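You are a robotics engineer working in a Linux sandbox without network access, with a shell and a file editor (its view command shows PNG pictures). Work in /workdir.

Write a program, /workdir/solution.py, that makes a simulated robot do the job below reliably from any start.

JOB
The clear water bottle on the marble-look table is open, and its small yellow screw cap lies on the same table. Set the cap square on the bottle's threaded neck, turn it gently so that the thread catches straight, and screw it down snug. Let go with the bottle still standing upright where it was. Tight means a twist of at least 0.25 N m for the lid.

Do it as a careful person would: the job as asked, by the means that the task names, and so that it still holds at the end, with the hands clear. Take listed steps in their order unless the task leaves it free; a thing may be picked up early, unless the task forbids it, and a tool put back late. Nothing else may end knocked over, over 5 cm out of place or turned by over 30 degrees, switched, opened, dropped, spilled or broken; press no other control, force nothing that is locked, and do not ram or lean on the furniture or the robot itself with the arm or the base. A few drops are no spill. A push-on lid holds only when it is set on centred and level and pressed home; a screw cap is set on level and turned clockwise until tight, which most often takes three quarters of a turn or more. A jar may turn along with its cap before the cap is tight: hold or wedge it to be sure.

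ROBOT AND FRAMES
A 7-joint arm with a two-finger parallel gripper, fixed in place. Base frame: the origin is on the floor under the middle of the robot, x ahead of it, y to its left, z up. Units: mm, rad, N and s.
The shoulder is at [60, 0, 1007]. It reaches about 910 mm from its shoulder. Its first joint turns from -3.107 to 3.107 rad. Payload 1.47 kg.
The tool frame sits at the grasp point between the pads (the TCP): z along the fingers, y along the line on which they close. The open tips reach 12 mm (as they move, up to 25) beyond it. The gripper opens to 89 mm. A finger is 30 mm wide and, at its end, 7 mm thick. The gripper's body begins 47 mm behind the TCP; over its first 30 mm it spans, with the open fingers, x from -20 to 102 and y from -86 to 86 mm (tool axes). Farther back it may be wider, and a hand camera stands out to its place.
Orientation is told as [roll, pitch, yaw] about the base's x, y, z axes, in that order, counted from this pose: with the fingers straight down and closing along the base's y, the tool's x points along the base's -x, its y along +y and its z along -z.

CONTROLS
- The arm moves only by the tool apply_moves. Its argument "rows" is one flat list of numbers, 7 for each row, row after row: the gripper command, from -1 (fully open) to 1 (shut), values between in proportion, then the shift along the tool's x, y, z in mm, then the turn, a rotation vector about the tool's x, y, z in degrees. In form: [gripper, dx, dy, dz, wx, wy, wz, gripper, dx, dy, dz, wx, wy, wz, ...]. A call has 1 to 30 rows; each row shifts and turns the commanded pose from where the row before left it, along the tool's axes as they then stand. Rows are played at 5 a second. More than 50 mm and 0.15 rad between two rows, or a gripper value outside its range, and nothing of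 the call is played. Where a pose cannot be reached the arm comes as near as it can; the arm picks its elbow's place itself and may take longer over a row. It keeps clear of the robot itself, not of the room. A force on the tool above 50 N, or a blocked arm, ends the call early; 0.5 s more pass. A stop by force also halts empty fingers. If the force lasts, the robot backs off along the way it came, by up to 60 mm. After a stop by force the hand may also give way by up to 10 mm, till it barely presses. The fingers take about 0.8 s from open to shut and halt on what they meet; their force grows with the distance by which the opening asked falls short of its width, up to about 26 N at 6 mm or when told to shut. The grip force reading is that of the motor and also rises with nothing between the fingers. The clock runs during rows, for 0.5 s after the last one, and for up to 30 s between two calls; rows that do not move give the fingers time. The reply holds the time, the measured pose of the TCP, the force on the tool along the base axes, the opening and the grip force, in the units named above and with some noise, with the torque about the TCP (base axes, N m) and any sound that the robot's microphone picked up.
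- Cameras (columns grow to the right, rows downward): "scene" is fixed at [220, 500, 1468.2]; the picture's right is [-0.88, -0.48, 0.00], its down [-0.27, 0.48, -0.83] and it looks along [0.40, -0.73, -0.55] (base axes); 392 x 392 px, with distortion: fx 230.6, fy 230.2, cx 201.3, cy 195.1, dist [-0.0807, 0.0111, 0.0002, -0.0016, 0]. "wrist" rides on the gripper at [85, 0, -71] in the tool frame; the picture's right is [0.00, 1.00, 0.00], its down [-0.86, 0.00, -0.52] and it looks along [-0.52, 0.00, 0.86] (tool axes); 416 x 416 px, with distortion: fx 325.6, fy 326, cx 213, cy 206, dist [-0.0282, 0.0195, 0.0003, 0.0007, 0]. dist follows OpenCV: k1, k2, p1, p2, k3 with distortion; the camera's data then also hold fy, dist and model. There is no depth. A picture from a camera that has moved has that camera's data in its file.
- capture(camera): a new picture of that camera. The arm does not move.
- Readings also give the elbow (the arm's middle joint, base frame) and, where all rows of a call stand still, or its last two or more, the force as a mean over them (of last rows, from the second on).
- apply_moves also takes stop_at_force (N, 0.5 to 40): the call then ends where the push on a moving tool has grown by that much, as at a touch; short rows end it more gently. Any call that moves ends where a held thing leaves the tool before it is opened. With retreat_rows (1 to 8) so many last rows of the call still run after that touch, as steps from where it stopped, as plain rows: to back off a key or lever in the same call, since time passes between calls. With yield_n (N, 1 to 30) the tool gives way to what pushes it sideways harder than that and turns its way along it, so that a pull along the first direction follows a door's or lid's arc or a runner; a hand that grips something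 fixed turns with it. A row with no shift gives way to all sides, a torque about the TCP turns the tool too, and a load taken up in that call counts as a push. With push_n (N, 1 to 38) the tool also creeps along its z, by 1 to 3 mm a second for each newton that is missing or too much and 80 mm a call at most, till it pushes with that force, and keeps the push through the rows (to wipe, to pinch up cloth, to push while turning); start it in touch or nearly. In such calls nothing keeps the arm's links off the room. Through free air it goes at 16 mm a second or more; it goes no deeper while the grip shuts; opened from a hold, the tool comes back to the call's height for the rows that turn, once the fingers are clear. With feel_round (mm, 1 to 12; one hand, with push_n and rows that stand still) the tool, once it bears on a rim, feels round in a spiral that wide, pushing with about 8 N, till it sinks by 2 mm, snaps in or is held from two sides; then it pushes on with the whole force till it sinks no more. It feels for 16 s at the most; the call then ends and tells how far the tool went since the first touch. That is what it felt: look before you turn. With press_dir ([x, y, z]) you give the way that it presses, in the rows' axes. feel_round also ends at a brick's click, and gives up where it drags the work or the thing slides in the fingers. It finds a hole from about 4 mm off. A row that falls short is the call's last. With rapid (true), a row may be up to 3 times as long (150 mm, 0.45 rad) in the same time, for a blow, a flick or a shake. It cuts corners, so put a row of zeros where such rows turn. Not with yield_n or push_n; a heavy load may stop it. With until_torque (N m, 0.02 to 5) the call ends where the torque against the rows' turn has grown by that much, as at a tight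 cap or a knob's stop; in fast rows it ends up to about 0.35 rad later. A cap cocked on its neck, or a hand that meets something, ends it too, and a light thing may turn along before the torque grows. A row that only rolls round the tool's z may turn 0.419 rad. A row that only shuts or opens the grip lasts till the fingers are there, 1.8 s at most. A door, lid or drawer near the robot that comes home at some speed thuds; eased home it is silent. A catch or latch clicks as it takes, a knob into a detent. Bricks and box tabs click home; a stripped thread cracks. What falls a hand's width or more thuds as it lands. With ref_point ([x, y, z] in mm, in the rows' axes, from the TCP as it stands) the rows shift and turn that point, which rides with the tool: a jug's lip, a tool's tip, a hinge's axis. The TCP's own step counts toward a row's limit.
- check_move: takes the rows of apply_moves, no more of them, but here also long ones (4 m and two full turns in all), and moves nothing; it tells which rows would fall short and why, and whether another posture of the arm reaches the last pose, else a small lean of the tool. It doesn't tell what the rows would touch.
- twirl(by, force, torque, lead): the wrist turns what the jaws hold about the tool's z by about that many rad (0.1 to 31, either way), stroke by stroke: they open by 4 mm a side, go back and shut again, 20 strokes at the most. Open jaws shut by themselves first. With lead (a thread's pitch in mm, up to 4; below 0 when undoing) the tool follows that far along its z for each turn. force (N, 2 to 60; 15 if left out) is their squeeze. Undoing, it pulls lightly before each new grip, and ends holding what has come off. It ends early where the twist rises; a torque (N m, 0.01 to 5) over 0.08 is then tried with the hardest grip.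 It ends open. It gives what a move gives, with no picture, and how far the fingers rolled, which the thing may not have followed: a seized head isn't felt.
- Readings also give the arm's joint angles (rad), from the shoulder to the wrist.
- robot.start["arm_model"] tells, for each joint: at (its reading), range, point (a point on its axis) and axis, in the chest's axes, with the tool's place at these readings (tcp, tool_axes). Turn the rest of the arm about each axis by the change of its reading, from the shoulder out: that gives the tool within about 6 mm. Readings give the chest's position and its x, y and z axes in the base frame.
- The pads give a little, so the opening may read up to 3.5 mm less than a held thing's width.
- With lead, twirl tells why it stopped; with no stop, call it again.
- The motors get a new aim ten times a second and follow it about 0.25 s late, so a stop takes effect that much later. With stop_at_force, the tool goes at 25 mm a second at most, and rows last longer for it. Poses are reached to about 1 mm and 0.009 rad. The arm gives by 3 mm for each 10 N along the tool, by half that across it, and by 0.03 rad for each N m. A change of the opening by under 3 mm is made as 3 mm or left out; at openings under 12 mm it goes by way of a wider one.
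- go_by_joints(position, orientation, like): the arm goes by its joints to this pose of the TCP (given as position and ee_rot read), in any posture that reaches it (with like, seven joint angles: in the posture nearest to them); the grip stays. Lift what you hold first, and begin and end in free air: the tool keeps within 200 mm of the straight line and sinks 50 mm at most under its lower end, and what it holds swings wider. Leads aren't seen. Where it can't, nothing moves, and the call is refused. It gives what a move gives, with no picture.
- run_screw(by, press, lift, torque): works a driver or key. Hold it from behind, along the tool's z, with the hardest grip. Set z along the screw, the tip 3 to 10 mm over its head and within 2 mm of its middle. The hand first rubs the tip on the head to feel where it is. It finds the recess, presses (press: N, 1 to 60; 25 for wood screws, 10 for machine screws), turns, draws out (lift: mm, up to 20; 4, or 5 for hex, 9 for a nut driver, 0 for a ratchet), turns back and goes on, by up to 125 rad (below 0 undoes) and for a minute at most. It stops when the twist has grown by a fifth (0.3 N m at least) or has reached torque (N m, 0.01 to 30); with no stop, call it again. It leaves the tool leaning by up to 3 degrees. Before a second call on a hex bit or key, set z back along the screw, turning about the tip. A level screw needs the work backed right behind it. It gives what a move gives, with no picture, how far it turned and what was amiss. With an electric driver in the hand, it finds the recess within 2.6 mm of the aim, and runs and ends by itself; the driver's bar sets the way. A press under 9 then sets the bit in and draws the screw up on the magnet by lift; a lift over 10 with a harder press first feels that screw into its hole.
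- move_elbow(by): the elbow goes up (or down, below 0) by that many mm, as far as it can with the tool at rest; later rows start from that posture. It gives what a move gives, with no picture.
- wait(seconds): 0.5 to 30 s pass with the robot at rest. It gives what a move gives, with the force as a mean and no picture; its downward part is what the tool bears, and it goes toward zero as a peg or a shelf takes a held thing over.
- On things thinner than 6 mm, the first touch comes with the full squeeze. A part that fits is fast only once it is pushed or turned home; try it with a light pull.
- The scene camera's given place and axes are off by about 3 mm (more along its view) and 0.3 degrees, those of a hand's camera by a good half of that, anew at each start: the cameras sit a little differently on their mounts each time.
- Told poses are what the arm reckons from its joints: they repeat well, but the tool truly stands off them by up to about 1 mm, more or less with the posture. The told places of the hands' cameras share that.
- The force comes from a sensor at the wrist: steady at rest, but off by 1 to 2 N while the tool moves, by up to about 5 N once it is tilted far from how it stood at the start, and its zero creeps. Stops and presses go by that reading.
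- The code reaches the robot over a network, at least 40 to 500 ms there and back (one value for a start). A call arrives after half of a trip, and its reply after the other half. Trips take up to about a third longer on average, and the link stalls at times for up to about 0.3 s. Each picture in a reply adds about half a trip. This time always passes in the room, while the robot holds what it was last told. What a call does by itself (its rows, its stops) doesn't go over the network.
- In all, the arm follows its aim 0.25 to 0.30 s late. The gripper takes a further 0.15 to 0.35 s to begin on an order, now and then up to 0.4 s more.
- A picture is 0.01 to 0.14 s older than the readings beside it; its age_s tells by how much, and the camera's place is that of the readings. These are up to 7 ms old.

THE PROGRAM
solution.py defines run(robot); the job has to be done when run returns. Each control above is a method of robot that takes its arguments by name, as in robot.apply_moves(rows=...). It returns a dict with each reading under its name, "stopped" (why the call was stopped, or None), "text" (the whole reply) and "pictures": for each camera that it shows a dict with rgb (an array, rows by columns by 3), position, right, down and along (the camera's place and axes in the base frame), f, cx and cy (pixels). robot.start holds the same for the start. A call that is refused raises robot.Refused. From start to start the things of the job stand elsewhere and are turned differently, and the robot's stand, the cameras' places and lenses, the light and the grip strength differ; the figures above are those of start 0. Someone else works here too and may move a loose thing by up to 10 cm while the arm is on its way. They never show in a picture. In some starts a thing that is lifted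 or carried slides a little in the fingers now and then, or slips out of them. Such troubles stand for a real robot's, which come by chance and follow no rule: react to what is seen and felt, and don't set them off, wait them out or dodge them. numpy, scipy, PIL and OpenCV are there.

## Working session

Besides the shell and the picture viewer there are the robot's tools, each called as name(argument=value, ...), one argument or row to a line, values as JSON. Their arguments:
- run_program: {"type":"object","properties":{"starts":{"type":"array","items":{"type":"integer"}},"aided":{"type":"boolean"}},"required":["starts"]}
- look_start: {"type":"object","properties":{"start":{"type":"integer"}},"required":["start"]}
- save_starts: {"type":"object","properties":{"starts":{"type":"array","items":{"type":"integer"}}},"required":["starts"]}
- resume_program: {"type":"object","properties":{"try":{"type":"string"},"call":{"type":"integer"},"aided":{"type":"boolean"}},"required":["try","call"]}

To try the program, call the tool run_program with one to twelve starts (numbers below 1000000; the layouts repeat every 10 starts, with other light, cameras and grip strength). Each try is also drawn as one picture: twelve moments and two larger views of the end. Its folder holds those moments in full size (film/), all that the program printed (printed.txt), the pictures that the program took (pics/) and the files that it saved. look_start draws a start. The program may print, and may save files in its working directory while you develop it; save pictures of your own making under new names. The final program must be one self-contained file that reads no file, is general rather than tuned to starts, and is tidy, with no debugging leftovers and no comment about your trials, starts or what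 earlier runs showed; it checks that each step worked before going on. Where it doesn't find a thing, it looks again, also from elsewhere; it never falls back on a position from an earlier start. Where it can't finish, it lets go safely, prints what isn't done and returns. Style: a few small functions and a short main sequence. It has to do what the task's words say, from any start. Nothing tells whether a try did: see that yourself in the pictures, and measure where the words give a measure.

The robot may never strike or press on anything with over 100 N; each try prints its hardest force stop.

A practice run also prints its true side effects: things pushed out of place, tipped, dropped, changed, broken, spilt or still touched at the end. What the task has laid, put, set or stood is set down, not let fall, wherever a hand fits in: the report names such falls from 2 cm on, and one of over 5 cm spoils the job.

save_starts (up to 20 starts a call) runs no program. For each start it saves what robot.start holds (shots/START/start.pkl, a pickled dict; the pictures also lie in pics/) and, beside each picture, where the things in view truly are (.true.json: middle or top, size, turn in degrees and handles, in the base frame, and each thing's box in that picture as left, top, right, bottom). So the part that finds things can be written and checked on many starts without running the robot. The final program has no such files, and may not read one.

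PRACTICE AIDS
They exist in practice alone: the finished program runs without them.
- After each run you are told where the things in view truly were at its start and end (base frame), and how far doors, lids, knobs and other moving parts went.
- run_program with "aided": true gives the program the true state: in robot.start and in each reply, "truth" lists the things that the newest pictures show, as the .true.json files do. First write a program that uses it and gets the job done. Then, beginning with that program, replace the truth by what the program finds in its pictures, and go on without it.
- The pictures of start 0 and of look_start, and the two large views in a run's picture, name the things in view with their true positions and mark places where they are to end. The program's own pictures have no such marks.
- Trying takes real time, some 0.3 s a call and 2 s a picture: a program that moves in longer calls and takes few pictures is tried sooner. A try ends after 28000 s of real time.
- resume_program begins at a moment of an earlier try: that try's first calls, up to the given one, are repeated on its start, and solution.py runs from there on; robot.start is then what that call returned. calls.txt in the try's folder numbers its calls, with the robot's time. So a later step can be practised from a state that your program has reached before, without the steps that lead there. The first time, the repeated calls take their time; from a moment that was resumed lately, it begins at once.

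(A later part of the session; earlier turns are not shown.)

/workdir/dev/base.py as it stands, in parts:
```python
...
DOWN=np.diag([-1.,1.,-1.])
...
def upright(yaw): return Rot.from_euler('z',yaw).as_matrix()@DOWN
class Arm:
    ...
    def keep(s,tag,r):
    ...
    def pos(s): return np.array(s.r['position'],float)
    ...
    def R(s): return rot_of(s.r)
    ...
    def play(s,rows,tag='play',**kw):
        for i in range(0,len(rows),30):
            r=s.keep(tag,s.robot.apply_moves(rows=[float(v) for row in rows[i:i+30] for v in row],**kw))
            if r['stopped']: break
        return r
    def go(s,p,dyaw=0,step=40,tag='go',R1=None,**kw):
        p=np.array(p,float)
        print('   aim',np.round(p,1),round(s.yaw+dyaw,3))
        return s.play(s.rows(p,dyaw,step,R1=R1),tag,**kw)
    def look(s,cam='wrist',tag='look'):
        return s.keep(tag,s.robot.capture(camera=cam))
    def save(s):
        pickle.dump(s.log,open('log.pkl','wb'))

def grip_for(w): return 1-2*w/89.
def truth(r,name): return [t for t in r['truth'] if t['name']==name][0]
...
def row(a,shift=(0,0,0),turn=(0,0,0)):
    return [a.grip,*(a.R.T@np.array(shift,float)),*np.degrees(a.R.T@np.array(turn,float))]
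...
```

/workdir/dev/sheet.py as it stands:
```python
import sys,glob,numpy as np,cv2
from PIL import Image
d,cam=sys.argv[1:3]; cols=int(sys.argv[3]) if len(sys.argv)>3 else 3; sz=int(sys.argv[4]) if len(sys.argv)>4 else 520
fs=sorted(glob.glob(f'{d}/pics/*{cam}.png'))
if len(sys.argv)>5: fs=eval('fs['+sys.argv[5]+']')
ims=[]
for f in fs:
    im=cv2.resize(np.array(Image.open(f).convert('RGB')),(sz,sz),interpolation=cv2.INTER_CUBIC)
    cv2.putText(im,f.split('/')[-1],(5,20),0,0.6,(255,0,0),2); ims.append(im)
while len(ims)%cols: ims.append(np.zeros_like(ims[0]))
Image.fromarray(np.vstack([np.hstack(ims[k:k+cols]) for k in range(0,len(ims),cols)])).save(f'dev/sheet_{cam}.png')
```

resume_program(
  try="runs/008_start2",
  call=21,
  aided=true,
)

```text
start 2: the program ran to its end; ended at 76 s after 14 calls; force stops 0; side effects: none; picture: runs/009_start2/film.png
truly, at the start (base frame, mm): water bottle middle [401.0, 223.0, 986.0], turned -176.0 degrees
truly, at the end (base frame, mm): water bottle middle [403.0, 223.0, 986.0], turned 160.0 degrees; lid middle [403.0, 223.0, 1090.0], turned 133.0 degrees; white backing paper middle [435.0, 504.0, 884.0], its own corners [[362.0, 509.0, 885.0], [430.0, 433.0, 897.0], [508.0, 499.0, 890.0], [440.0, 577.0, 884.0]], 100% lying open; fragile sticker middle [435.0, 504.0, 884.0], its own corners [[365.0, 509.0, 885.0], [430.0, 436.0, 897.0], [505.0, 500.0, 889.0], [440.0, 575.0, 883.0]], 100% lying open; white backing paper middle [425.0, 521.0, 883.0], its own corners [[353.0, 531.0, 886.0], [415.0, 449.0, 889.0], [498.0, 512.0, 886.0], [435.0, 594.0, 885.0]], 100% lying open; fragile sticker middle [425.0, 521.0, 883.0], its own corners [[355.0, 531.0, 886.0], [416.0, 452.0, 888.0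], [495.0, 512.0, 886.0], [434.0, 591.0, 885.0]], 100% lying open; white backing paper middle [433.0, 540.0, 883.0], its own corners [[363.0, 563.0, 885.0], [410.0, 471.0, 884.0], [502.0, 518.0, 886.0], [455.0, 610.0, 888.0]], 100% lying open; fragile sticker middle [433.0, 540.0, 883.0], its own corners [[365.0, 562.0, 885.0], [411.0, 473.0, 884.0], [500.0, 519.0, 886.0], [454.0, 607.0, 888.0]], 100% lying open; white backing paper middle [427.0, 554.0, 883.0], its own corners [[355.0, 568.0, 886.0], [412.0, 482.0, 883.0], [499.0, 539.0, 886.0], [442.0, 625.0, 891.0]], 100% lying open; fragile sticker middle [427.0, 554.0, 883.0], its own corners [[358.0, 568.0, 886.0], [413.0, 485.0, 882.0], [496.0, 539.0, 885.0], [441.0, 622.0, 890.0]], 100% lying open; small parcel middle [749.0, 326.0, 927.0], turned -47.0 degrees; white backing paper middle [431.0, 569.0, 884.0], its own corners [[452.0, 638.0, 896.0], [361.0, 589.0, 891.0], [410.0, 499.0, 881.0], [501.0, 548.0, 887.0]], 100% lying open; fragile sticker middle [431.0, 569.0, 884.0], its own corners [[451.0, 635.0, 895.0], [364.0, 589.0, 890.0], [411.0, 501.0, 881.0], [499.0, 549.0, 887.0]], 100% lying open
.0 mean force: [0.03, 0.14, -0.31] 
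       [('water', [401.0, 223.0, 986.0], -180.0, 0), ('lid', [401.0, 223.0, 1090.0], 168.0, 0)]
       [('water', [401.0, 223.0, 986.0], -180.0, 0), ('lid', [401.0, 223.0, 1090.0], 168.0, 0)]
5 press 57.8 [400.7, 222.3, 1121.4] [0.002, -0.003, 1.946] F [-0.2, 0.3, 8.2] T [0.0, 0.0, -0.01] w 15.6 0.1 mean force: [-0.02, -0.04, 5.46] 
       [('water', [401.0, 223.0, 986.0], -180.0, 0), ('lid', [401.0, 223.0, 1090.0], 168.0, 0)]
6 press 60.4 [399.8, 222.2, 1121.1] [-0.016, -0.002, 1.946] F [-2.1, 1.3, 38.2] T [0.04, 0.06, -0.01] w 16.8 3.5 mean force: [-2.01, 0.83, 32.85] 
       [('water', [401.0, 223.0, 986.0], -180.0, 0), ('lid', [401.0, 223.0, 1090.0], 168.0, 0)]
      cop [10.3 -6.3]
7 press 62.3 [400.2, 222.5, 1121.2] [-0.005, 0.004, 1.946] F [-1.2, 1.6, 38.4] T [0.15, 0.04, -0.05] w 16.8 3.2 mean force: [-1.06, 1.66, 38.05] 
       [('water', [401.0, 223.0, 986.0], -180.0, 0), ('lid', [401.0, 223.0, 1090.0], 168.0, 0)]
      cop [ 5.7 -5.4]
       [('water', [401.0, 223.0, 986.0], -180.0, 0), ('lid', [401.0, 223.0, 1090.0], 168.0, 0)]
9 turn 66.0 [400.7, 222.1, 1120.9] [-0.005, 0.005, 1.611] F [1.0, 2.0, 38.4] T [0.15, -0.11, 0.31] w 16.8 3.5  
       [('water', [401.0, 223.0, 986.0], 175.0, 0), ('lid', [401.0, 223.0, 1090.0], 149.0, 0)]
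      cop [-3.  -7.6]
10 down 68.1 [400.4, 222.1, 1120.9] [-0.011, 0.003, 1.609] F [0.7, 1.6, 40.1] T [0.13, -0.11, 0.27] w 16.8 3.4 mean force: [0.75, 1.47, 40.12] 
       [('water', [401.0, 223.0, 986.0], 175.0, 0), ('lid', [401.0, 223.0, 1090.0], 149.0, 0)]
11 turn 71.0 [398.7, 221.3, 1119.9] [0.002, 0.0, 1.463] F [-3.7, -0.9, 39.9] T [0.03, 0.2, 0.04] w 14.4 4.5  
       [('water', [402.0, 222.0, 986.0], 168.0, 0), ('lid', [402.0, 222.0, 1090.0], 141.0, 0)]
      cop [15.3  5.5]
12 turn 72.7 [400.1, 222.5, 1120.2] [-0.003, 0.004, 1.33] F [-1.7, 2.1, 40.8] T [0.17, 0.09, 0.28] w 14.4 4.6  
       [('water', [403.0, 223.0, 986.0], 160.0, 0), ('lid', [403.0, 223.0, 1090.0], 133.0, 0)]
      cop [ 7.  -7.3]
13 up 75.4 [400.2, 222.9, 1123.2] [0.016, 0.012, 1.32] F [-0.1, -0.1, 0.0] T [0.02, -0.02, 0.0] w 12.8 0.1 stopped in row 8: the held thing left the tool; the commanded pose is now the measured one STOP stopped in row 8: the held thing left the tool; the commanded pose is now the measured one
       [('water', [403.0, 223.0, 987.0], 160.0, 0), ('lid', [403.0, 223.0, 1090.0], 133.0, 0)]
       [('water', [403.0, 223.0, 986.0], 160.0, 0), ('lid', [403.0, 223.0, 1090.0], 133.0, 0)]
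```

```bash
cd /workdir; cat runs/009_start2/printed.txt | cut -c1-260 | head -22; python dev/sheet.py runs/009_start2 wrist 3 520 -3:
```

```text
0 start 48.0 [400.5, 223.0, 1110.7] [0.01, 0.002, 1.945] F [-0.2, 0.0, 0.2] T [-0.06, 0.11, 0.0] w 31.2 28.3 mean force: [-0.22, 0.03, 0.21] 
1 open 49.9 [400.4, 223.0, 1110.7] [0.002, 0.005, 1.944] F [0.0, -0.2, -0.3] T [0.02, 0.0, -0.01] w 54.4 0.0 mean force: [-0.07, -0.11, -0.15] 
       [('water', [401.0, 223.0, 986.0], -180.0, 0), ('lid', [401.0, 223.0, 1090.0], 168.0, 0)]
   aim [ 400.5  223.  1132.7] 1.944
2 go 51.5 [400.4, 222.8, 1132.9] [0.007, -0.003, 1.944] F [0.1, 0.1, -0.3] T [0.0, 0.01, 0.0] w 54.4 0.1  
       [('water', [401.0, 223.0, 986.0], -180.0, 0), ('lid', [401.0, 223.0, 1090.0], 168.0, 0)]
3 narrow 54.1 [400.4, 222.9, 1132.8] [0.007, -0.005, 1.944] F [0.1, 0.2, -0.3] T [-0.02, 0.02, 0.0] w 15.6 0.0 mean force: [0.03, 0.14, -0.31] 
       [('water', [401.0, 223.0, 986.0], -180.0, 0), ('lid', [401.0, 223.0, 1090.0], 168.0, 0)]
       [('water', [401.0, 223.0, 986.0], -180.0, 0), ('lid', [401.0, 223.0, 1090.0], 168.0, 0)]
5 press 57.8 [400.7, 222.3, 1121.4] [0.002, -0.003, 1.946] F [-0.2, 0.3, 8.2] T [0.0, 0.0, -0.01] w 15.6 0.1 mean force: [-0.02, -0.04, 5.46] 
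       [('water', [401.0, 223.0, 986.0], -180.0, 0), ('lid', [401.0, 223.0, 1090.0], 168.0, 0)]
6 press 60.4 [399.8, 222.2, 1121.1] [-0.016, -0.002, 1.946] F [-2.1, 1.3, 38.2] T [0.04, 0.06, -0.01] w 16.8 3.5 mean force: [-2.01, 0.83, 32.85] 
       [('water', [401.0, 223.0, 986.0], -180.0, 0), ('lid', [401.0, 223.0, 1090.0], 168.0, 0)]
      cop [10.3 -6.3]
7 press 62.3 [400.2, 222.5, 1121.2] [-0.005, 0.004, 1.946] F [-1.2, 1.6, 38.4] T [0.15, 0.04, -0.05] w 16.8 3.2 mean force: [-1.06, 1.66, 38.05] 
       [('water', [401.0, 223.0, 986.0], -180.0, 0), ('lid', [401.0, 223.0, 1090.0], 168.0, 0)]
      cop [ 5.7 -5.4]
       [('water', [401.0, 223.0, 986.0], -180.0, 0), ('lid', [401.0, 223.0, 1090.0], 168.0, 0)]
9 turn 66.0 [400.7, 222.1, 1120.9] [-0.005, 0.005, 1.611] F [1.0, 2.0, 38.4] T [0.15, -0.11, 0.31] w 16.8 3.5  
       [('water', [401.0, 223.0, 986.0], 175.0, 0), ('lid', [401.0, 223.0, 1090.0], 149.0, 0)]
      cop [-3.  -7.6]
10 down 68.1 [400.4, 222.1, 1120.9] [-0.011, 0.003, 1.609] F [0.7, 1.6, 40.1] T [0.13, -0.11, 0.27] w 16.8 3.4 mean force: [0.75, 1.47, 40.12] 
```

View /workdir/dev/sheet_wrist.png

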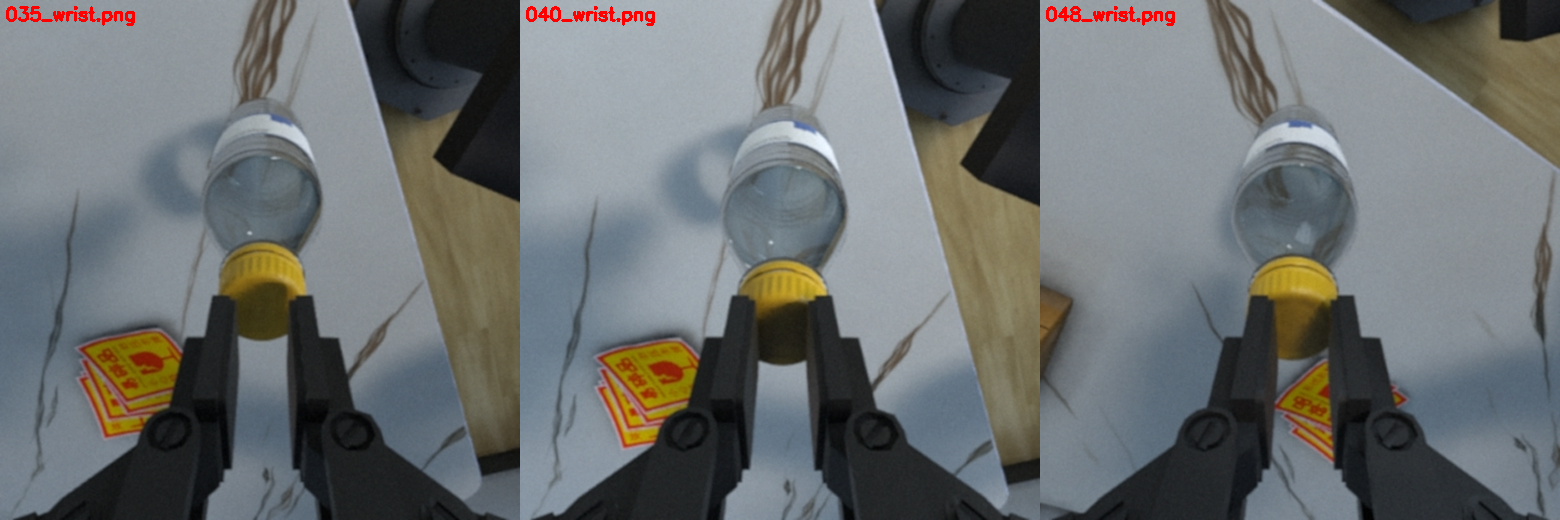

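```bash
cd /workdir; cat > dev/e7.py <<'E'
def run(robot):
    a=Arm(robot)
    a.grip=1
    Z=[1,0,0,0,0,0,0]
    for off in [(0,0),(1,0),(0,-1.5),(-2,0),(0,2.5),(3,0),(0,-4)]:
        a.tell=0
        print('OFFSET',off)
        a.go([401+off[0],223+off[1],1124],step=10)
        a.tell=1
        a.play([Z]*12,'seat',push_n=4)
        a.tell=0
        a.play([[1,0,0,-3,0,0,0]]*5,'up')
    a.tell=1
    a.look()
    a.save()
E
cat dev/base.py dev/e7.py > solution.py
```

```text
(no output)
```

resume_program(
  try="runs/005_start2",
  call=12,
  aided=true,
)

```text
start 2: the program ran to its end; ended at 71 s after 22 calls; force stops 0; side effects: water/cap is still touched; picture: runs/010_start2/film.png
truly, at the start (base frame, mm): water bottle middle [401.0, 223.0, 986.0], turned -176.0 degrees
truly, at the end (base frame, mm): water bottle middle [401.0, 224.0, 986.0], turned -176.0 degrees; lid middle [401.0, 219.0, 1112.0], turned 56.0 degrees; white backing paper middle [435.0, 504.0, 884.0], its own corners [[362.0, 509.0, 885.0], [430.0, 433.0, 897.0], [508.0, 499.0, 890.0], [440.0, 577.0, 884.0]], 100% lying open; fragile sticker middle [435.0, 504.0, 884.0], its own corners [[365.0, 509.0, 885.0], [430.0, 436.0, 897.0], [505.0, 500.0, 889.0], [440.0, 575.0, 883.0]], 100% lying open; white backing paper middle [425.0, 521.0, 883.0], its own corners [[353.0, 531.0, 886.0], [415.0, 449.0, 889.0], [498.0, 512.0, 886.0], [435.0, 594.0, 885.0]], 100% lying open; fragile sticker middle [425.0, 521.0, 883.0], its own corners [[355.0, 531.0, 886.0], [416.0, 452.0, 888.0], [495.0, 512.0, 886.0], [434.0, 591.0, 885.0]], 100% lying open; white backing paper middle [433.0, 540.0, 883.0], its own corners [[363.0, 563.0, 885.0], [410.0, 471.0,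 884.0], [502.0, 518.0, 886.0], [455.0, 610.0, 888.0]], 100% lying open; fragile sticker middle [433.0, 540.0, 883.0], its own corners [[365.0, 562.0, 885.0], [411.0, 473.0, 884.0], [500.0, 519.0, 886.0], [454.0, 607.0, 888.0]], 100% lying open; small parcel middle [749.0, 326.0, 927.0], turned -47.0 degrees; white backing paper middle [427.0, 554.0, 883.0], its own corners [[355.0, 568.0, 886.0], [412.0, 482.0, 883.0], [499.0, 539.0, 886.0], [442.0, 625.0, 891.0]], 100% lying open; fragile sticker middle [427.0, 554.0, 883.0], its own corners [[358.0, 568.0, 886.0], [413.0, 485.0, 882.0], [496.0, 539.0, 885.0], [441.0, 622.0, 890.0]], 100% lying open; white backing paper middle [431.0, 569.0, 884.0], its own corners [[452.0, 638.0, 896.0], [361.0, 589.0, 891.0], [410.0, 499.0, 881.0], [501.0, 548.0, 887.0]], 100% lying open; fragile sticker middle [431.0, 569.0, 884.0], its own corners [[451.0, 635.0, 895.0], [364.0, 589.0, 890.0], [411.0, 501.0, 881.0], [499.0, 549.0, 887.0]], 100% lying open
 31.2 28.6  
8 seat 41.8 [401.2, 221.4, 1120.6] [0.006, -0.002, -0.002] F [-0.5, -0.4, 4.1] T [0.0, 0.1, 0.0] w 31.2 27.7 mean force: [-0.41, -0.34, 3.23] 
       [('water', [401.0, 223.0, 987.0], -176.0, 0), ('lid', [402.0, 222.0, 1100.0], 56.0, 0)]
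9 up 43.8 [400.6, 221.6, 1134.0] [0.004, -0.002, -0.002] F [0.2, -0.2, -0.1] T [0.03, 0.03, -0.01] w 31.2 28.2  
OFFSET (-2, 0)
   aim [ 399.  223. 1124.] -0.002
10 go 45.1 [399.5, 222.5, 1123.9] [0.004, -0.002, -0.002] F [-0.1, -0.2, -0.1] T [0.03, -0.01, 0.01] w 31.2 28.2  
11 seat 48.5 [399.8, 222.9, 1113.9] [0.004, -0.002, -0.002] F [0.3, 0.0, 4.2] T [-0.06, 0.11, 0.0] w 31.2 28.4 mean force: [0.23, 0.1, 2.31] 
       [('water', [400.0, 223.0, 987.0], -176.0, 0), ('lid', [400.0, 223.0, 1093.0], 56.0, 0)]
12 up 50.5 [399.4, 222.4, 1127.2] [0.003, 0.002, -0.002] F [0.0, -0.1, -0.2] T [0.02, 0.0, 0.0] w 31.2 28.2  
OFFSET (0, 2.5)
   aim [ 401.   225.5 1124. ] -0.002
13 go 51.6 [400.4, 225.6, 1123.9] [0.003, 0.002, -0.002] F [0.1, 0.1, -0.2] T [-0.01, 0.01, 0.0] w 31.2 27.9  
14 seat 55.0 [400.7, 226.1, 1120.4] [0.002, 0.0, -0.002] F [-0.9, 0.0, 3.9] T [-0.07, 0.05, -0.01] w 31.2 28.0 mean force: [-0.79, -0.12, 3.28] 
       [('water', [401.0, 224.0, 986.0], -176.0, 0), ('lid', [401.0, 226.0, 1100.0], 56.0, 0)]
15 up 57.0 [401.0, 226.1, 1134.1] [0.003, 0.0, -0.002] F [0.0, 0.0, -0.1] T [-0.01, 0.01, 0.0] w 31.2 28.4  
OFFSET (3, 0)
   aim [ 404.  223. 1124.] -0.002
16 go 58.3 [403.8, 222.4, 1123.9] [-0.005, 0.002, 0.0] F [-0.2, -0.1, 0.0] T [0.0, -0.03, 0.0] w 31.2 27.5  
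17 seat 61.7 [404.1, 222.6, 1120.3] [-0.003, 0.0, 0.0] F [-0.6, -0.4, 4.4] T [0.07, 0.05, 0.02] w 31.2 28.0 mean force: [-0.55, -0.22, 3.43] 
       [('water', [401.0, 224.0, 987.0], -176.0, 0), ('lid', [405.0, 222.0, 1100.0], 56.0, 0)]
18 up 63.7 [404.0, 222.6, 1133.5] [-0.005, 0.002, -0.002] F [0.1, 0.0, -0.3] T [0.01, 0.02, 0.0] w 31.2 27.7  
OFFSET (0, -4)
   aim [ 401.  219. 1124.] -0.002
19 go 65.0 [401.4, 219.2, 1123.8] [0.004, 0.002, -0.002] F [-0.1, -0.1, -0.2] T [0.02, -0.03, -0.01] w 31.2 28.2  
20 seat 68.5 [400.9, 219.5, 1120.4] [0.004, 0.0, -0.002] F [-0.8, -0.2, 3.9] T [0.01, 0.06, 0.01] w 31.2 27.8 mean force: [-0.59, -0.17, 3.26] 
       [('water', [401.0, 224.0, 987.0], -176.0, 0), ('lid', [401.0, 220.0, 1099.0], 56.0, 0)]
21 up 70.5 [400.5, 218.6, 1132.8] [0.004, 0.002, -0.002] F [0.1, 0.0, -0.2] T [0.0, 0.01, 0.0] w 31.2 27.8  
       [('water', [401.0, 224.0, 986.0], -176.0, 0), ('lid', [401.0, 219.0, 1112.0], 56.0, 0)]
```

```bash
cd /workdir; cat runs/010_start2/printed.txt | cut -c1-200 | grep -v aim
```

```text
0 start 23.1 [400.9, 223.8, 1160.6] [-0.002, -0.005, 0.0] F [0.2, -0.3, -0.2] T [0.05, 0.03, 0.0] w 31.2 28.0  
OFFSET (0, 0)
1 go 25.1 [401.0, 222.5, 1123.3] [-0.005, 0.003, -0.002] F [-0.5, -0.2, 0.3] T [0.03, -0.05, 0.02] w 31.2 27.8  
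2 seat 28.5 [401.7, 222.7, 1120.4] [-0.002, 0.006, -0.002] F [-0.6, -0.5, 4.2] T [0.04, 0.07, 0.01] w 31.2 27.6 mean force: [-0.51, -0.39, 3.52] 
       [('water', [401.0, 223.0, 987.0], -176.0, 0), ('lid', [402.0, 222.0, 1100.0], 56.0, 0)]
3 up 30.5 [401.2, 222.7, 1134.3] [-0.003, 0.007, -0.002] F [0.1, -0.2, -0.2] T [0.04, 0.0, 0.0] w 31.2 28.2  
OFFSET (1, 0)
4 go 31.8 [401.8, 222.5, 1123.8] [-0.004, -0.002, -0.002] F [0.1, -0.1, 0.0] T [0.01, 0.01, 0.0] w 31.2 28.0  
5 seat 35.2 [402.1, 222.8, 1120.5] [-0.004, -0.003, -0.002] F [0.1, -0.3, 3.7] T [0.01, 0.07, 0.01] w 31.2 27.9 mean force: [0.08, -0.26, 3.1] 
       [('water', [401.0, 223.0, 986.0], -176.0, 0), ('lid', [403.0, 223.0, 1100.0], 56.0, 1)]
6 up 37.2 [401.8, 222.8, 1132.6] [-0.005, -0.002, -0.002] F [0.0, 0.1, -0.3] T [-0.03, 0.0, 0.0] w 31.2 27.9  
OFFSET (0, -1.5)
7 go 38.4 [400.7, 221.0, 1124.4] [0.006, -0.002, -0.002] F [0.1, 0.1, -0.1] T [-0.02, 0.02, 0.01] w 31.2 28.6  
8 seat 41.8 [401.2, 221.4, 1120.6] [0.006, -0.002, -0.002] F [-0.5, -0.4, 4.1] T [0.0, 0.1, 0.0] w 31.2 27.7 mean force: [-0.41, -0.34, 3.23] 
       [('water', [401.0, 223.0, 987.0], -176.0, 0), ('lid', [402.0, 222.0, 1100.0], 56.0, 0)]
9 up 43.8 [400.6, 221.6, 1134.0] [0.004, -0.002, -0.002] F [0.2, -0.2, -0.1] T [0.03, 0.03, -0.01] w 31.2 28.2  
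OFFSET (-2, 0)
10 go 45.1 [399.5, 222.5, 1123.9] [0.004, -0.002, -0.002] F [-0.1, -0.2, -0.1] T [0.03, -0.01, 0.01] w 31.2 28.2  
11 seat 48.5 [399.8, 222.9, 1113.9] [0.004, -0.002, -0.002] F [0.3, 0.0, 4.2] T [-0.06, 0.11, 0.0] w 31.2 28.4 mean force: [0.23, 0.1, 2.31] 
       [('water', [400.0, 223.0, 987.0], -176.0, 0), ('lid', [400.0, 223.0, 1093.0], 56.0, 0)]
12 up 50.5 [399.4, 222.4, 1127.2] [0.003, 0.002, -0.002] F [0.0, -0.1, -0.2] T [0.02, 0.0, 0.0] w 31.2 28.2  
OFFSET (0, 2.5)
13 go 51.6 [400.4, 225.6, 1123.9] [0.003, 0.002, -0.002] F [0.1, 0.1, -0.2] T [-0.01, 0.01, 0.0] w 31.2 27.9  
14 seat 55.0 [400.7, 226.1, 1120.4] [0.002, 0.0, -0.002] F [-0.9, 0.0, 3.9] T [-0.07, 0.05, -0.01] w 31.2 28.0 mean force: [-0.79, -0.12, 3.28] 
       [('water', [401.0, 224.0, 986.0], -176.0, 0), ('lid', [401.0, 226.0, 1100.0], 56.0, 0)]
15 up 57.0 [401.0, 226.1, 1134.1] [0.003, 0.0, -0.002] F [0.0, 0.0, -0.1] T [-0.01, 0.01, 0.0] w 31.2 28.4  
OFFSET (3, 0)
16 go 58.3 [403.8, 222.4, 1123.9] [-0.005, 0.002, 0.0] F [-0.2, -0.1, 0.0] T [0.0, -0.03, 0.0] w 31.2 27.5  
17 seat 61.7 [404.1, 222.6, 1120.3] [-0.003, 0.0, 0.0] F [-0.6, -0.4, 4.4] T [0.07, 0.05, 0.02] w 31.2 28.0 mean force: [-0.55, -0.22, 3.43] 
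       [('water', [401.0, 224.0, 987.0], -176.0, 0), ('lid', [405.0, 222.0, 1100.0], 56.0, 0)]
18 up 63.7 [404.0, 222.6, 1133.5] [-0.005, 0.002, -0.002] F [0.1, 0.0, -0.3] T [0.01, 0.02, 0.0] w 31.2 27.7  
OFFSET (0, -4)
19 go 65.0 [401.4, 219.2, 1123.8] [0.004, 0.002, -0.002] F [-0.1, -0.1, -0.2] T [0.02, -0.03, -0.01] w 31.2 28.2  
20 seat 68.5 [400.9, 219.5, 1120.4] [0.004, 0.0, -0.002] F [-0.8, -0.2, 3.9] T [0.01, 0.06, 0.01] w 31.2 27.8 mean force: [-0.59, -0.17, 3.26] 
       [('water', [401.0, 224.0, 987.0], -176.0, 0), ('lid', [401.0, 220.0, 1099.0], 56.0, 0)]
21 up 70.5 [400.5, 218.6, 1132.8] [0.004, 0.002, -0.002] F [0.1, 0.0, -0.2] T [0.0, 0.01, 0.0] w 31.2 27.8  
       [('water', [401.0, 224.0, 986.0], -176.0, 0), ('lid', [401.0, 219.0, 1112.0], 56.0, 0)]
```

```bash
cd /workdir; cat > dev/e8.py <<'E'
def run(robot):
    a=Arm(robot)
    a.grip=1
    Z=[1,0,0,0,0,0,0]
    b=np.array([401,223.])
    for off,push in [((1,0),5),((0,-1.5),5),((-2.5,0),5),((0,2.5),3),((2,2),3)]:
        a.tell=0
        print('OFFSET',off)
        a.go([b[0]+off[0],b[1]+off[1],1124],step=10)
        a.tell=1
        a.play([Z]*3,'seat',push_n=push,feel_round=4)
        r=a.play([[1,0,0,-3,0,0,0]]*5,'up')
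        b=np.array(truth(r,'water bottle')['centre'][:2])
    a.save()
E
cat dev/base.py dev/e8.py > solution.py
```

```text
(no output)
```

resume_program(
  try="runs/005_start2",
  call=12,
  aided=true,
)

```text
start 2: the program ran to its end; ended at 130 s after 15 calls; force stops 0; side effects: water/cap is still touched; picture: runs/011_start2/film.png
truly, at the start (base frame, mm): water bottle middle [401.0, 223.0, 986.0], turned -176.0 degrees
truly, at the end (base frame, mm): water bottle middle [401.0, 223.0, 986.0], turned -177.0 degrees; lid middle [405.0, 225.0, 1114.0], turned 56.0 degrees; white backing paper middle [435.0, 504.0, 884.0], its own corners [[362.0, 509.0, 885.0], [430.0, 433.0, 897.0], [508.0, 499.0, 890.0], [440.0, 577.0, 884.0]], 100% lying open; fragile sticker middle [435.0, 504.0, 884.0], its own corners [[365.0, 509.0, 885.0], [430.0, 436.0, 897.0], [505.0, 500.0, 889.0], [440.0, 575.0, 883.0]], 100% lying open; white backing paper middle [425.0, 521.0, 883.0], its own corners [[353.0, 531.0, 886.0], [415.0, 449.0, 889.0], [498.0, 512.0, 886.0], [435.0, 594.0, 885.0]], 100% lying open; fragile sticker middle [425.0, 521.0, 883.0], its own corners [[355.0, 531.0, 886.0], [416.0, 452.0, 888.0], [495.0, 512.0, 886.0], [434.0, 591.0, 885.0]], 100% lying open; white backing paper middle [433.0, 540.0, 883.0], its own corners [[363.0, 563.0, 885.0], [410.0, 471.0, 884.0], [502.0, 518.0, 886.0], [455.0, 610.0, 888.0]], 100% lying open; fragile sticker middle [433.0, 540.0, 883.0], its own corners [[365.0, 562.0, 885.0], [411.0, 473.0, 884.0], [500.0, 519.0, 886.0], [454.0, 607.0, 888.0]], 100% lying open; small parcel middle [749.0, 326.0, 927.0], turned -47.0 degrees; white backing paper middle [427.0, 554.0, 883.0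], its own corners [[355.0, 568.0, 886.0], [412.0, 482.0, 883.0], [499.0, 539.0, 886.0], [442.0, 625.0, 891.0]], 100% lying open; fragile sticker middle [427.0, 554.0, 883.0], its own corners [[358.0, 568.0, 886.0], [413.0, 485.0, 882.0], [496.0, 539.0, 885.0], [441.0, 622.0, 890.0]], 100% lying open; white backing paper middle [431.0, 569.0, 884.0], its own corners [[452.0, 638.0, 896.0], [361.0, 589.0, 891.0], [410.0, 499.0, 881.0], [501.0, 548.0, 887.0]], 100% lying open; fragile sticker middle [431.0, 569.0, 884.0], its own corners [[451.0, 635.0, 895.0], [364.0, 589.0, 890.0], [411.0, 501.0, 881.0], [499.0, 549.0, 887.0]], 100% lying open
 31.2 28.0  
5 seat 63.9 [401.6, 222.1, 1120.3] [0.007, -0.007, 0.007] F [-1.0, 0.4, 5.5] T [0.04, 0.12, -0.01] w 31.2 27.7 mean force: [-0.28, -0.11, 4.78] the tool went since the first touch: [0.2, 0.0, -0.1] 
       [('water', [401.0, 223.0, 987.0], -176.0, 0), ('lid', [402.0, 222.0, 1099.0], 57.0, 0)]
6 up 65.8 [402.4, 221.0, 1132.9] [0.005, -0.005, 0.005] F [-0.2, -0.1, -0.3] T [0.02, -0.03, -0.01] w 31.2 28.0  
       [('water', [401.0, 223.0, 986.0], -176.0, 0), ('lid', [403.0, 221.0, 1112.0], 57.0, 0)]
OFFSET (-2.5, 0)
   aim [ 398.5  223.  1124. ] 0.005
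7 go 67.0 [398.8, 222.7, 1123.7] [-0.004, 0.003, 0.005] F [0.0, -0.3, -0.4] T [0.03, 0.0, 0.0] w 31.2 28.3  
8 seat 84.8 [398.0, 223.2, 1120.1] [-0.002, -0.007, -0.017] F [1.2, -0.1, 5.1] T [0.03, -0.13, 0.0] w 31.2 27.8 mean force: [0.34, -0.25, 4.84] the tool went since the first touch: [-0.6, -0.1, -0.1] 
       [('water', [400.0, 223.0, 987.0], -177.0, 0), ('lid', [399.0, 223.0, 1100.0], 55.0, 0)]
9 up 86.8 [397.4, 223.3, 1132.3] [0.0, 0.002, 0.0] F [0.0, -0.1, -0.2] T [0.01, 0.0, 0.01] w 31.2 28.0  
       [('water', [401.0, 223.0, 986.0], -177.0, 0), ('lid', [398.0, 223.0, 1112.0], 56.0, 0)]
OFFSET (0, 2.5)
   aim [ 401.   225.5 1124. ] 0.0
10 go 88.0 [401.0, 224.8, 1124.0] [0.0, 0.003, 0.0] F [0.0, -0.2, -0.3] T [0.03, -0.01, 0.0] w 31.2 28.2  
11 seat 106.2 [400.7, 225.0, 1120.3] [-0.002, 0.0, 0.014] F [-0.5, 0.3, 2.9] T [0.02, -0.05, -0.01] w 31.2 27.9 mean force: [-0.18, -0.24, 3.04] the tool went since the first touch: [-0.5, 0.2, 0.0] 
       [('water', [401.0, 223.0, 987.0], -177.0, 0), ('lid', [401.0, 225.0, 1100.0], 57.0, 0)]
12 up 108.2 [400.4, 224.5, 1135.0] [-0.004, 0.002, 0.006] F [-0.2, -0.4, -0.1] T [0.06, -0.03, -0.01] w 31.2 28.1  
       [('water', [401.0, 223.0, 986.0], -177.0, 0), ('lid', [401.0, 224.0, 1114.0], 56.0, 0)]
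OFFSET (2, 2)
   aim [ 403.  225. 1124.] 0.006
13 go 109.5 [403.2, 225.2, 1124.2] [0.007, -0.005, 0.004] F [0.2, -0.2, -0.2] T [0.02, 0.02, -0.01] w 31.2 27.8  
14 seat 127.5 [404.9, 224.9, 1120.1] [0.003, -0.005, 0.005] F [0.2, 0.2, 3.2] T [0.0, -0.08, 0.0] w 31.2 27.6 mean force: [0.01, -0.32, 2.97] the tool went since the first touch: [1.8, -0.3, 0.0] 
       [('water', [400.0, 222.0, 987.0], -177.0, 0), ('lid', [405.0, 225.0, 1100.0], 56.0, 0)]
15 up 129.4 [404.5, 224.5, 1134.8] [0.003, -0.005, 0.003] F [-0.2, -0.2, 0.0] T [0.02, -0.04, -0.01] w 31.2 28.4  
       [('water', [401.0, 223.0, 986.0], -177.0, 0), ('lid', [405.0, 225.0, 1114.0], 56.0, 0)]
```

```bash
cd /workdir; cat runs/011_start2/printed.txt | cut -c1-420 | grep -v aim | head -20
```

```text
0 start 23.1 [400.9, 223.8, 1160.6] [-0.002, -0.005, 0.0] F [0.2, -0.3, -0.2] T [0.05, 0.03, 0.0] w 31.2 28.0  
OFFSET (1, 0)
1 go 25.1 [401.8, 222.7, 1123.4] [-0.005, 0.003, -0.002] F [-0.4, -0.1, 0.2] T [0.03, -0.03, 0.0] w 31.2 27.8  
2 seat 42.9 [402.6, 222.3, 1120.4] [0.003, 0.006, 0.016] F [0.2, 0.9, 6.0] T [0.04, 0.04, -0.02] w 31.2 27.6 mean force: [-0.19, -0.11, 4.85] the tool went since the first touch: [0.1, -0.5, -0.1] 
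       [('water', [401.0, 223.0, 987.0], -176.0, 0), ('lid', [403.0, 222.0, 1100.0], 57.0, 0)]
3 up 44.9 [402.2, 221.3, 1132.6] [-0.005, 0.009, 0.004] F [0.1, 0.0, -0.1] T [0.01, 0.0, 0.0] w 31.2 28.2  
       [('water', [401.0, 223.0, 986.0], -176.0, 0), ('lid', [403.0, 221.0, 1112.0], 57.0, 0)]
OFFSET (0, -1.5)
4 go 46.0 [401.2, 221.1, 1123.5] [0.003, 0.0, 0.004] F [-0.1, -0.1, 0.1] T [0.02, -0.01, 0.0] w 31.2 28.0  
5 seat 63.9 [401.6, 222.1, 1120.3] [0.007, -0.007, 0.007] F [-1.0, 0.4, 5.5] T [0.04, 0.12, -0.01] w 31.2 27.7 mean force: [-0.28, -0.11, 4.78] the tool went since the first touch: [0.2, 0.0, -0.1] 
       [('water', [401.0, 223.0, 987.0], -176.0, 0), ('lid', [402.0, 222.0, 1099.0], 57.0, 0)]
6 up 65.8 [402.4, 221.0, 1132.9] [0.005, -0.005, 0.005] F [-0.2, -0.1, -0.3] T [0.02, -0.03, -0.01] w 31.2 28.0  
       [('water', [401.0, 223.0, 986.0], -176.0, 0), ('lid', [403.0, 221.0, 1112.0], 57.0, 0)]
OFFSET (-2.5, 0)
7 go 67.0 [398.8, 222.7, 1123.7] [-0.004, 0.003, 0.005] F [0.0, -0.3, -0.4] T [0.03, 0.0, 0.0] w 31.2 28.3  
8 seat 84.8 [398.0, 223.2, 1120.1] [-0.002, -0.007, -0.017] F [1.2, -0.1, 5.1] T [0.03, -0.13, 0.0] w 31.2 27.8 mean force: [0.34, -0.25, 4.84] the tool went since the first touch: [-0.6, -0.1, -0.1] 
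       [('water', [400.0, 223.0, 987.0], -177.0, 0), ('lid', [399.0, 223.0, 1100.0], 55.0, 0)]
9 up 86.8 [397.4, 223.3, 1132.3] [0.0, 0.002, 0.0] F [0.0, -0.1, -0.2] T [0.01, 0.0, 0.01] w 31.2 28.0  
       [('water', [401.0, 223.0, 986.0], -177.0, 0), ('lid', [398.0, 223.0, 1112.0], 56.0, 0)]
OFFSET (0, 2.5)
```

```bash
cd /workdir; cat > dev/e9.py <<'E'
def run(robot):
    a=Arm(robot)
    b=np.array(robot.start['truth'][0]['centre'],float)
    az=np.arctan2(b[1],b[0]-60)
    for lean in [0,20,35]:
        R1=Rot.from_rotvec(np.radians(-lean)*np.array([-np.sin(az),np.cos(az),0])).as_matrix()@upright(az)
        rows=a.rows(np.array([b[0],b[1],1125]),az,R1=R1,step=100,turn=0.5)
        print(lean,robot.check_move(rows=[float(v) for r in rows for v in r]))
    a.go([480,280,1150],-1.0)
    Z=[-1,0,0,0,0,0,0]
    def p(r,tag):
        print('   ',r['joint angles'])
    for k in range(3): p(a.play([Z]*2,'still'),'')
    for k in range(6): p(a.play([row(a,(0.3,0,0))],'x+'),'')
    for k in range(6): p(a.play([row(a,(-0.3,0,0))],'x-'),'')
    for k in range(3):
        p(a.play([row(a,(0,0,2))]*3,'up'),'')
        p(a.play([row(a,(0,0,-2))]*3,'down'),'')
    for k in range(3): p(a.play([Z]*5,'still'),'')
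    a.save()
E
cat dev/base.py dev/e9.py > solution.py
```

```text
(no output)
```

run_program(
  starts=[1],
  aided=true,
)

```text
start 1: the program ran to its end; ended at 32 s after 28 calls; force stops 0; side effects: none; picture: runs/012_start1/film.png
truly, at the start (base frame, mm): water bottle middle [662.0, 392.0, 986.0], turned -17.0 degrees
truly, at the end (base frame, mm): water bottle middle [662.0, 392.0, 986.0], turned -17.0 degrees; lid middle [672.0, 177.0, 886.0], turned -45.0 degrees
, -0.03, -0.01] w 88.8 0.1  
    [-2.098, -1.347, 0.442, 1.421, 1.36, 2.702, 3.065]
12 x- 14.0 [428.2, 160.5, 1187.7] [-0.004, 0.002, -0.577] F [0.1, 0.1, 0.1] T [-0.02, 0.0, 0.0] w 88.8 0.0  
    [-2.098, -1.349, 0.442, 1.421, 1.36, 2.702, 3.065]
13 x- 15.0 [427.5, 159.7, 1187.9] [-0.002, 0.002, -0.579] F [0.3, -0.3, 0.1] T [0.04, 0.04, 0.0] w 88.8 0.2  
    [-2.098, -1.349, 0.44, 1.424, 1.354, 2.704, 3.06]
14 x- 15.9 [427.5, 159.7, 1187.8] [-0.003, 0.002, -0.578] F [0.3, -0.2, 0.0] T [0.03, 0.03, 0.0] w 88.8 0.0  
    [-2.098, -1.349, 0.442, 1.424, 1.354, 2.704, 3.06]
15 x- 16.9 [427.5, 159.7, 1187.8] [-0.002, 0.002, -0.578] F [0.2, -0.1, 0.1] T [0.01, 0.02, 0.0] w 88.8 0.1  
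    [-2.098, -1.349, 0.442, 1.424, 1.354, 2.704, 3.06]
16 x- 17.9 [426.2, 160.1, 1187.8] [-0.002, 0.002, -0.578] F [0.2, -0.1, 0.1] T [0.01, 0.02, 0.0] w 88.8 0.1  
    [-2.096, -1.351, 0.438, 1.428, 1.349, 2.704, 3.056]
17 up 19.2 [426.1, 160.1, 1190.3] [-0.003, 0.002, -0.578] F [0.0, -0.1, 0.1] T [0.01, 0.0, 0.0] w 88.8 0.2  
    [-2.096, -1.342, 0.44, 1.417, 1.351, 2.705, 3.061]
18 down 20.6 [426.1, 160.0, 1184.7] [-0.002, 0.002, -0.578] F [0.1, -0.2, 0.2] T [0.02, 0.01, 0.0] w 88.8 0.0  
    [-2.091, -1.36, 0.442, 1.44, 1.346, 2.7, 3.051]
19 up 22.0 [426.1, 160.4, 1190.7] [-0.003, 0.0, -0.578] F [-0.3, 0.0, 0.3] T [-0.01, -0.04, 0.0] w 88.8 0.2  
    [-2.11, -1.346, 0.426, 1.412, 1.367, 2.717, 3.058]
20 down 23.4 [426.2, 160.4, 1184.7] [-0.003, 0.002, -0.578] F [0.2, -0.2, 0.1] T [0.02, 0.02, -0.01] w 88.8 0.0  
    [-2.105, -1.365, 0.429, 1.438, 1.36, 2.714, 3.047]
21 up 24.7 [426.5, 160.4, 1190.2] [-0.003, 0.002, -0.578] F [0.3, -0.1, -0.1] T [0.02, 0.04, 0.0] w 88.8 0.0  
    [-2.107, -1.346, 0.431, 1.414, 1.361, 2.714, 3.06]
22 down 26.1 [426.3, 160.3, 1184.3] [-0.003, 0.002, -0.578] F [0.0, 0.0, 0.2] T [-0.01, -0.01, 0.0] w 88.8 0.0  
    [-2.101, -1.365, 0.433, 1.44, 1.356, 2.71, 3.049]
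23 still 27.9 [426.3, 160.2, 1184.5] [-0.002, 0.002, -0.578] F [-0.1, -0.4, 0.2] T [0.06, -0.02, -0.01] w 88.8 0.0 mean force: [0.01, -0.18, 0.19] 
    [-2.101, -1.365, 0.433, 1.44, 1.356, 2.71, 3.049]
24 still 29.7 [426.3, 160.2, 1184.5] [-0.002, 0.002, -0.578] F [-0.1, -0.1, 0.2] T [0.02, -0.02, 0.0] w 88.8 0.1 mean force: [0.02, -0.16, 0.2] 
    [-2.101, -1.365, 0.433, 1.44, 1.356, 2.71, 3.049]
25 still 31.4 [426.3, 160.2, 1184.6] [-0.002, 0.002, -0.578] F [0.1, -0.2, 0.3] T [0.03, 0.0, 0.0] w 88.8 0.0 mean force: [0.01, -0.17, 0.2] 
    [-2.101, -1.365, 0.433, 1.44, 1.356, 2.71, 3.049]
```

```bash
cd /workdir; cat runs/012_start1/printed.txt | cut -c1-1200 | sed 's/ F \[.*//' | paste -sd'\n' | head -70
```

```text
0 start 0.0 [356.4, -4.6, 1239.8] [-0.001, 0.0, 0.0]
0 {'stopped': None, 'text': 'would fall short: row 5, 6 (row 5: joint 7 at its end (1 is at the shoulder); short by 54.0 mm and 0.07 rad; no clear posture reaches the last pose from here)', 'would fall short': 'row 5, 6 (row 5: joint 7 at its end (1 is at the shoulder); short by 54.0 mm and 0.07 rad; no clear posture reaches the last pose from here)', 'truth': [{'name': 'water bottle', 'centre': [662.0, 392.0, 986.0], 'size': [64.0, 64.0, 213.0], 'yaw': -17.0, 'tilt': 0, 'foot_top_z': [880.0, 1093.0]}], 'pictures': {}}
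20 {'stopped': None, 'text': 'every row is in reach', 'every row is in reach': '', 'truth': [{'name': 'water bottle', 'centre': [662.0, 392.0, 986.0], 'size': [64.0, 64.0, 213.0], 'yaw': -17.0, 'tilt': 0, 'foot_top_z': [880.0, 1093.0]}], 'pictures': {}}
35 {'stopped': None, 'text': 'every row is in reach', 'every row is in reach': '', 'truth': [{'name': 'water bottle', 'centre': [662.0, 392.0, 986.0], 'size': [64.0, 64.0, 213.0], 'yaw': -17.0, 'tilt': 0, 'foot_top_z': [880.0, 1093.0]}], 'pictures': {}}
   aim [ 480.  280. 1150.] -1.0
1 go 2.7 [428.7, 160.1, 1187.0] [-0.007, -0.005, -0.58]
2 still 3.8 [427.5, 159.8, 1188.0] [-0.002, 0.002, -0.577]
    [-2.1, -1.349, 0.44, 1.424, 1.356, 2.704, 3.06]
3 still 5.0 [427.5, 159.8, 1187.9] [-0.002, 0.002, -0.577]
    [-2.1, -1.349, 0.44, 1.424, 1.356, 2.704, 3.06]
4 still 6.2 [427.5, 159.8, 1187.9] [-0.002, 0.002, -0.577]
    [-2.1, -1.349, 0.44, 1.424, 1.356, 2.704, 3.06]
5 x+ 7.2 [427.5, 159.8, 1187.9] [-0.002, 0.002, -0.577]
    [-2.1, -1.349, 0.44, 1.424, 1.356, 2.704, 3.06]
6 x+ 8.1 [428.2, 160.7, 1187.6] [-0.004, 0.002, -0.577]
    [-2.1, -1.349, 0.442, 1.421, 1.36, 2.704, 3.063]
7 x+ 9.1 [428.1, 160.6, 1187.6] [-0.002, 0.002, -0.577]
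    [-2.1, -1.349, 0.442, 1.421, 1.36, 2.704, 3.063]
8 x+ 10.1 [428.1, 160.6, 1187.6] [-0.002, 0.002, -0.577]
    [-2.1, -1.349, 0.442, 1.421, 1.36, 2.704, 3.063]
9 x+ 11.1 [429.1, 159.7, 1187.7] [-0.004, 0.002, -0.577]
    [-2.101, -1.347, 0.443, 1.421, 1.36, 2.702, 3.063]
10 x+ 12.0 [429.0, 159.8, 1187.7] [-0.002, 0.002, -0.577]
    [-2.1, -1.347, 0.443, 1.421, 1.36, 2.702, 3.063]
11 x- 13.0 [428.2, 160.5, 1187.8] [-0.002, 0.002, -0.577]
    [-2.098, -1.347, 0.442, 1.421, 1.36, 2.702, 3.065]
12 x- 14.0 [428.2, 160.5, 1187.7] [-0.004, 0.002, -0.577]
    [-2.098, -1.349, 0.442, 1.421, 1.36, 2.702, 3.065]
13 x- 15.0 [427.5, 159.7, 1187.9] [-0.002, 0.002, -0.579]
    [-2.098, -1.349, 0.44, 1.424, 1.354, 2.704, 3.06]
14 x- 15.9 [427.5, 159.7, 1187.8] [-0.003, 0.002, -0.578]
    [-2.098, -1.349, 0.442, 1.424, 1.354, 2.704, 3.06]
15 x- 16.9 [427.5, 159.7, 1187.8] [-0.002, 0.002, -0.578]
    [-2.098, -1.349, 0.442, 1.424, 1.354, 2.704, 3.06]
16 x- 17.9 [426.2, 160.1, 1187.8] [-0.002, 0.002, -0.578]
    [-2.096, -1.351, 0.438, 1.428, 1.349, 2.704, 3.056]
17 up 19.2 [426.1, 160.1, 1190.3] [-0.003, 0.002, -0.578]
    [-2.096, -1.342, 0.44, 1.417, 1.351, 2.705, 3.061]
18 down 20.6 [426.1, 160.0, 1184.7] [-0.002, 0.002, -0.578]
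    [-2.091, -1.36, 0.442, 1.44, 1.346, 2.7, 3.051]
19 up 22.0 [426.1, 160.4, 1190.7] [-0.003, 0.0, -0.578]
    [-2.11, -1.346, 0.426, 1.412, 1.367, 2.717, 3.058]
20 down 23.4 [426.2, 160.4, 1184.7] [-0.003, 0.002, -0.578]
    [-2.105, -1.365, 0.429, 1.438, 1.36, 2.714, 3.047]
21 up 24.7 [426.5, 160.4, 1190.2] [-0.003, 0.002, -0.578]
    [-2.107, -1.346, 0.431, 1.414, 1.361, 2.714, 3.06]
22 down 26.1 [426.3, 160.3, 1184.3] [-0.003, 0.002, -0.578]
    [-2.101, -1.365, 0.433, 1.44, 1.356, 2.71, 3.049]
23 still 27.9 [426.3, 160.2, 1184.5] [-0.002, 0.002, -0.578]
    [-2.101, -1.365, 0.433, 1.44, 1.356, 2.71, 3.049]
24 still 29.7 [426.3, 160.2, 1184.5] [-0.002, 0.002, -0.578]
    [-2.101, -1.365, 0.433, 1.44, 1.356, 2.71, 3.049]
25 still 31.4 [426.3, 160.2, 1184.6] [-0.002, 0.002, -0.578]
    [-2.101, -1.365, 0.433, 1.44, 1.356, 2.71, 3.049]
```

```bash
cd /workdir; cat >> dev/base.py <<'E'
def Rz(a): return Rot.from_euler('z',a).as_matrix()
def lean_R(heading,lean):
    # tool x (camera side) points along heading, fingers lean that way too
    return Rz(heading)@Rot.from_euler('y',-lean).as_matrix()@np.diag([1.,-1.,-1.])
def seat_point(lean):
    s,c=np.sin(lean),np.cos(lean)
    d=15 if lean==0 else 4
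    return np.array([-15,0,24.5])+d*np.array([c,0,s])+2*np.array([-s,0,c])
def heading(a): return np.arctan2(a.R[1,1],a.R[0,1])+np.pi/2
def wrap(x): return (x+np.pi)%(2*np.pi)-np.pi
def goB(a,B,head,lean,step=40,tag='go',**kw):
    R1=lean_R(head,lean)
    return a.go(np.array(B,float)-R1@seat_point(lean),wrap(head-heading(a)),step=step,R1=R1,tag=tag,**kw)
def euler_of(R): return Rot.from_matrix(R@DOWN).as_euler('xyz')
E
cat > dev/e10.py <<'E'
def run(robot):
    a=Arm(robot)
    b=np.array(robot.start['truth'][0]['centre'],float)
    az=np.arctan2(b[1],b[0]-60)
    a.go([a.pos[0],a.pos[1],1300])
    L=np.radians(30)
    R1=lean_R(az,L)
    a.keep('joints',robot.go_by_joints(position=[60+480*np.cos(az),480*np.sin(az),1300],orientation=list(euler_of(R1)),like=[az,-0.1,0,1.5,0,1.1,0]))
    print(a.r['joint angles'])
    r=a.look()
    cap=np.array(truth(r,'lid')['centre'],float); ac=np.arctan2(cap[1],cap[0]-60)
    a.grip=grip_for(55)
    goB(a,[cap[0],cap[1],1150],ac,L)
    goB(a,[cap[0],cap[1],930],ac,L)
    a.look()
    a.tell=1
    goB(a,[cap[0],cap[1],880],ac,L,step=10)
    a.grip=1
    a.play([[1,0,0,0,0,0,0]]*3,'shut')
    a.look()
    goB(a,[cap[0],cap[1],1130],ac,L,step=25)
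    goB(a,[b[0],b[1],1130],az+0.8,L,step=25)
    print(a.r['joint angles'])
    a.look()
    goB(a,[b[0],b[1],1097],az+0.8,L,step=10)
    a.look()
    dn=[-np.sin(L),0,np.cos(L)]
    a.play([[1,0,0,0,0,0,0]]*12,'seat',push_n=4,press_dir=dn)
    print('B',a.pos+a.R@seat_point(L))
    a.look(); a.look('scene')
    a.save()
E
cat dev/base.py dev/e10.py > solution.py
```

```text
(no output)
```

run_program(
  starts=[1],
  aided=true,
)

```text
start 1: the program crashed; ended at 5 s after 3 calls; force stops 0; side effects: none; picture: runs/013_start1/film.png
truly, at the start (base frame, mm): water bottle middle [662.0, 392.0, 986.0], turned -17.0 degrees
truly, at the end (base frame, mm): water bottle middle [662.0, 392.0, 986.0], turned -17.0 degrees
0 start 0.0 [356.4, -4.6, 1239.8] [-0.001, 0.0, 0.0] F [0.0, 0.0, 0.0] T [0.0, 0.0, 0.0] w 88.8 0.1  
   aim [ 356.4   -4.6 1300. ] 0.0
1 go 1.1 [356.1, -3.9, 1300.4] [-0.003, 0.0, 0.0] F [0.3, 0.2, 0.3] T [-0.02, 0.03, 0.0] w 88.8 0.0  
2 joints 4.9 [461.8, 262.1, 1299.5] [-0.003, 0.523, -2.567] F [0.0, -0.2, 0.0] T [0.01, 0.0, 0.01] w 88.8 0.1  
[0.55, -0.23, 0.021, 1.515, 0.01, 1.335, -0.003]
Traceback (most recent call last):
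  File "solution.py", line 85, in run
    cap=np.array(truth(r,'lid')['centre'],float); ac=np.arctan2(cap[1],cap[0]-60)
                 ~~~~~^^^^^^^^^
  File "solution.py", line 52, in truth
    def truth(r,name): return [t for t in r['truth'] if t['name']==name][0]
                              ~~~~~~~~~~~~~~~~~~~~~~~~~~~~~~~~~~~~~~~~~~^^^
IndexError: list index out of range
```

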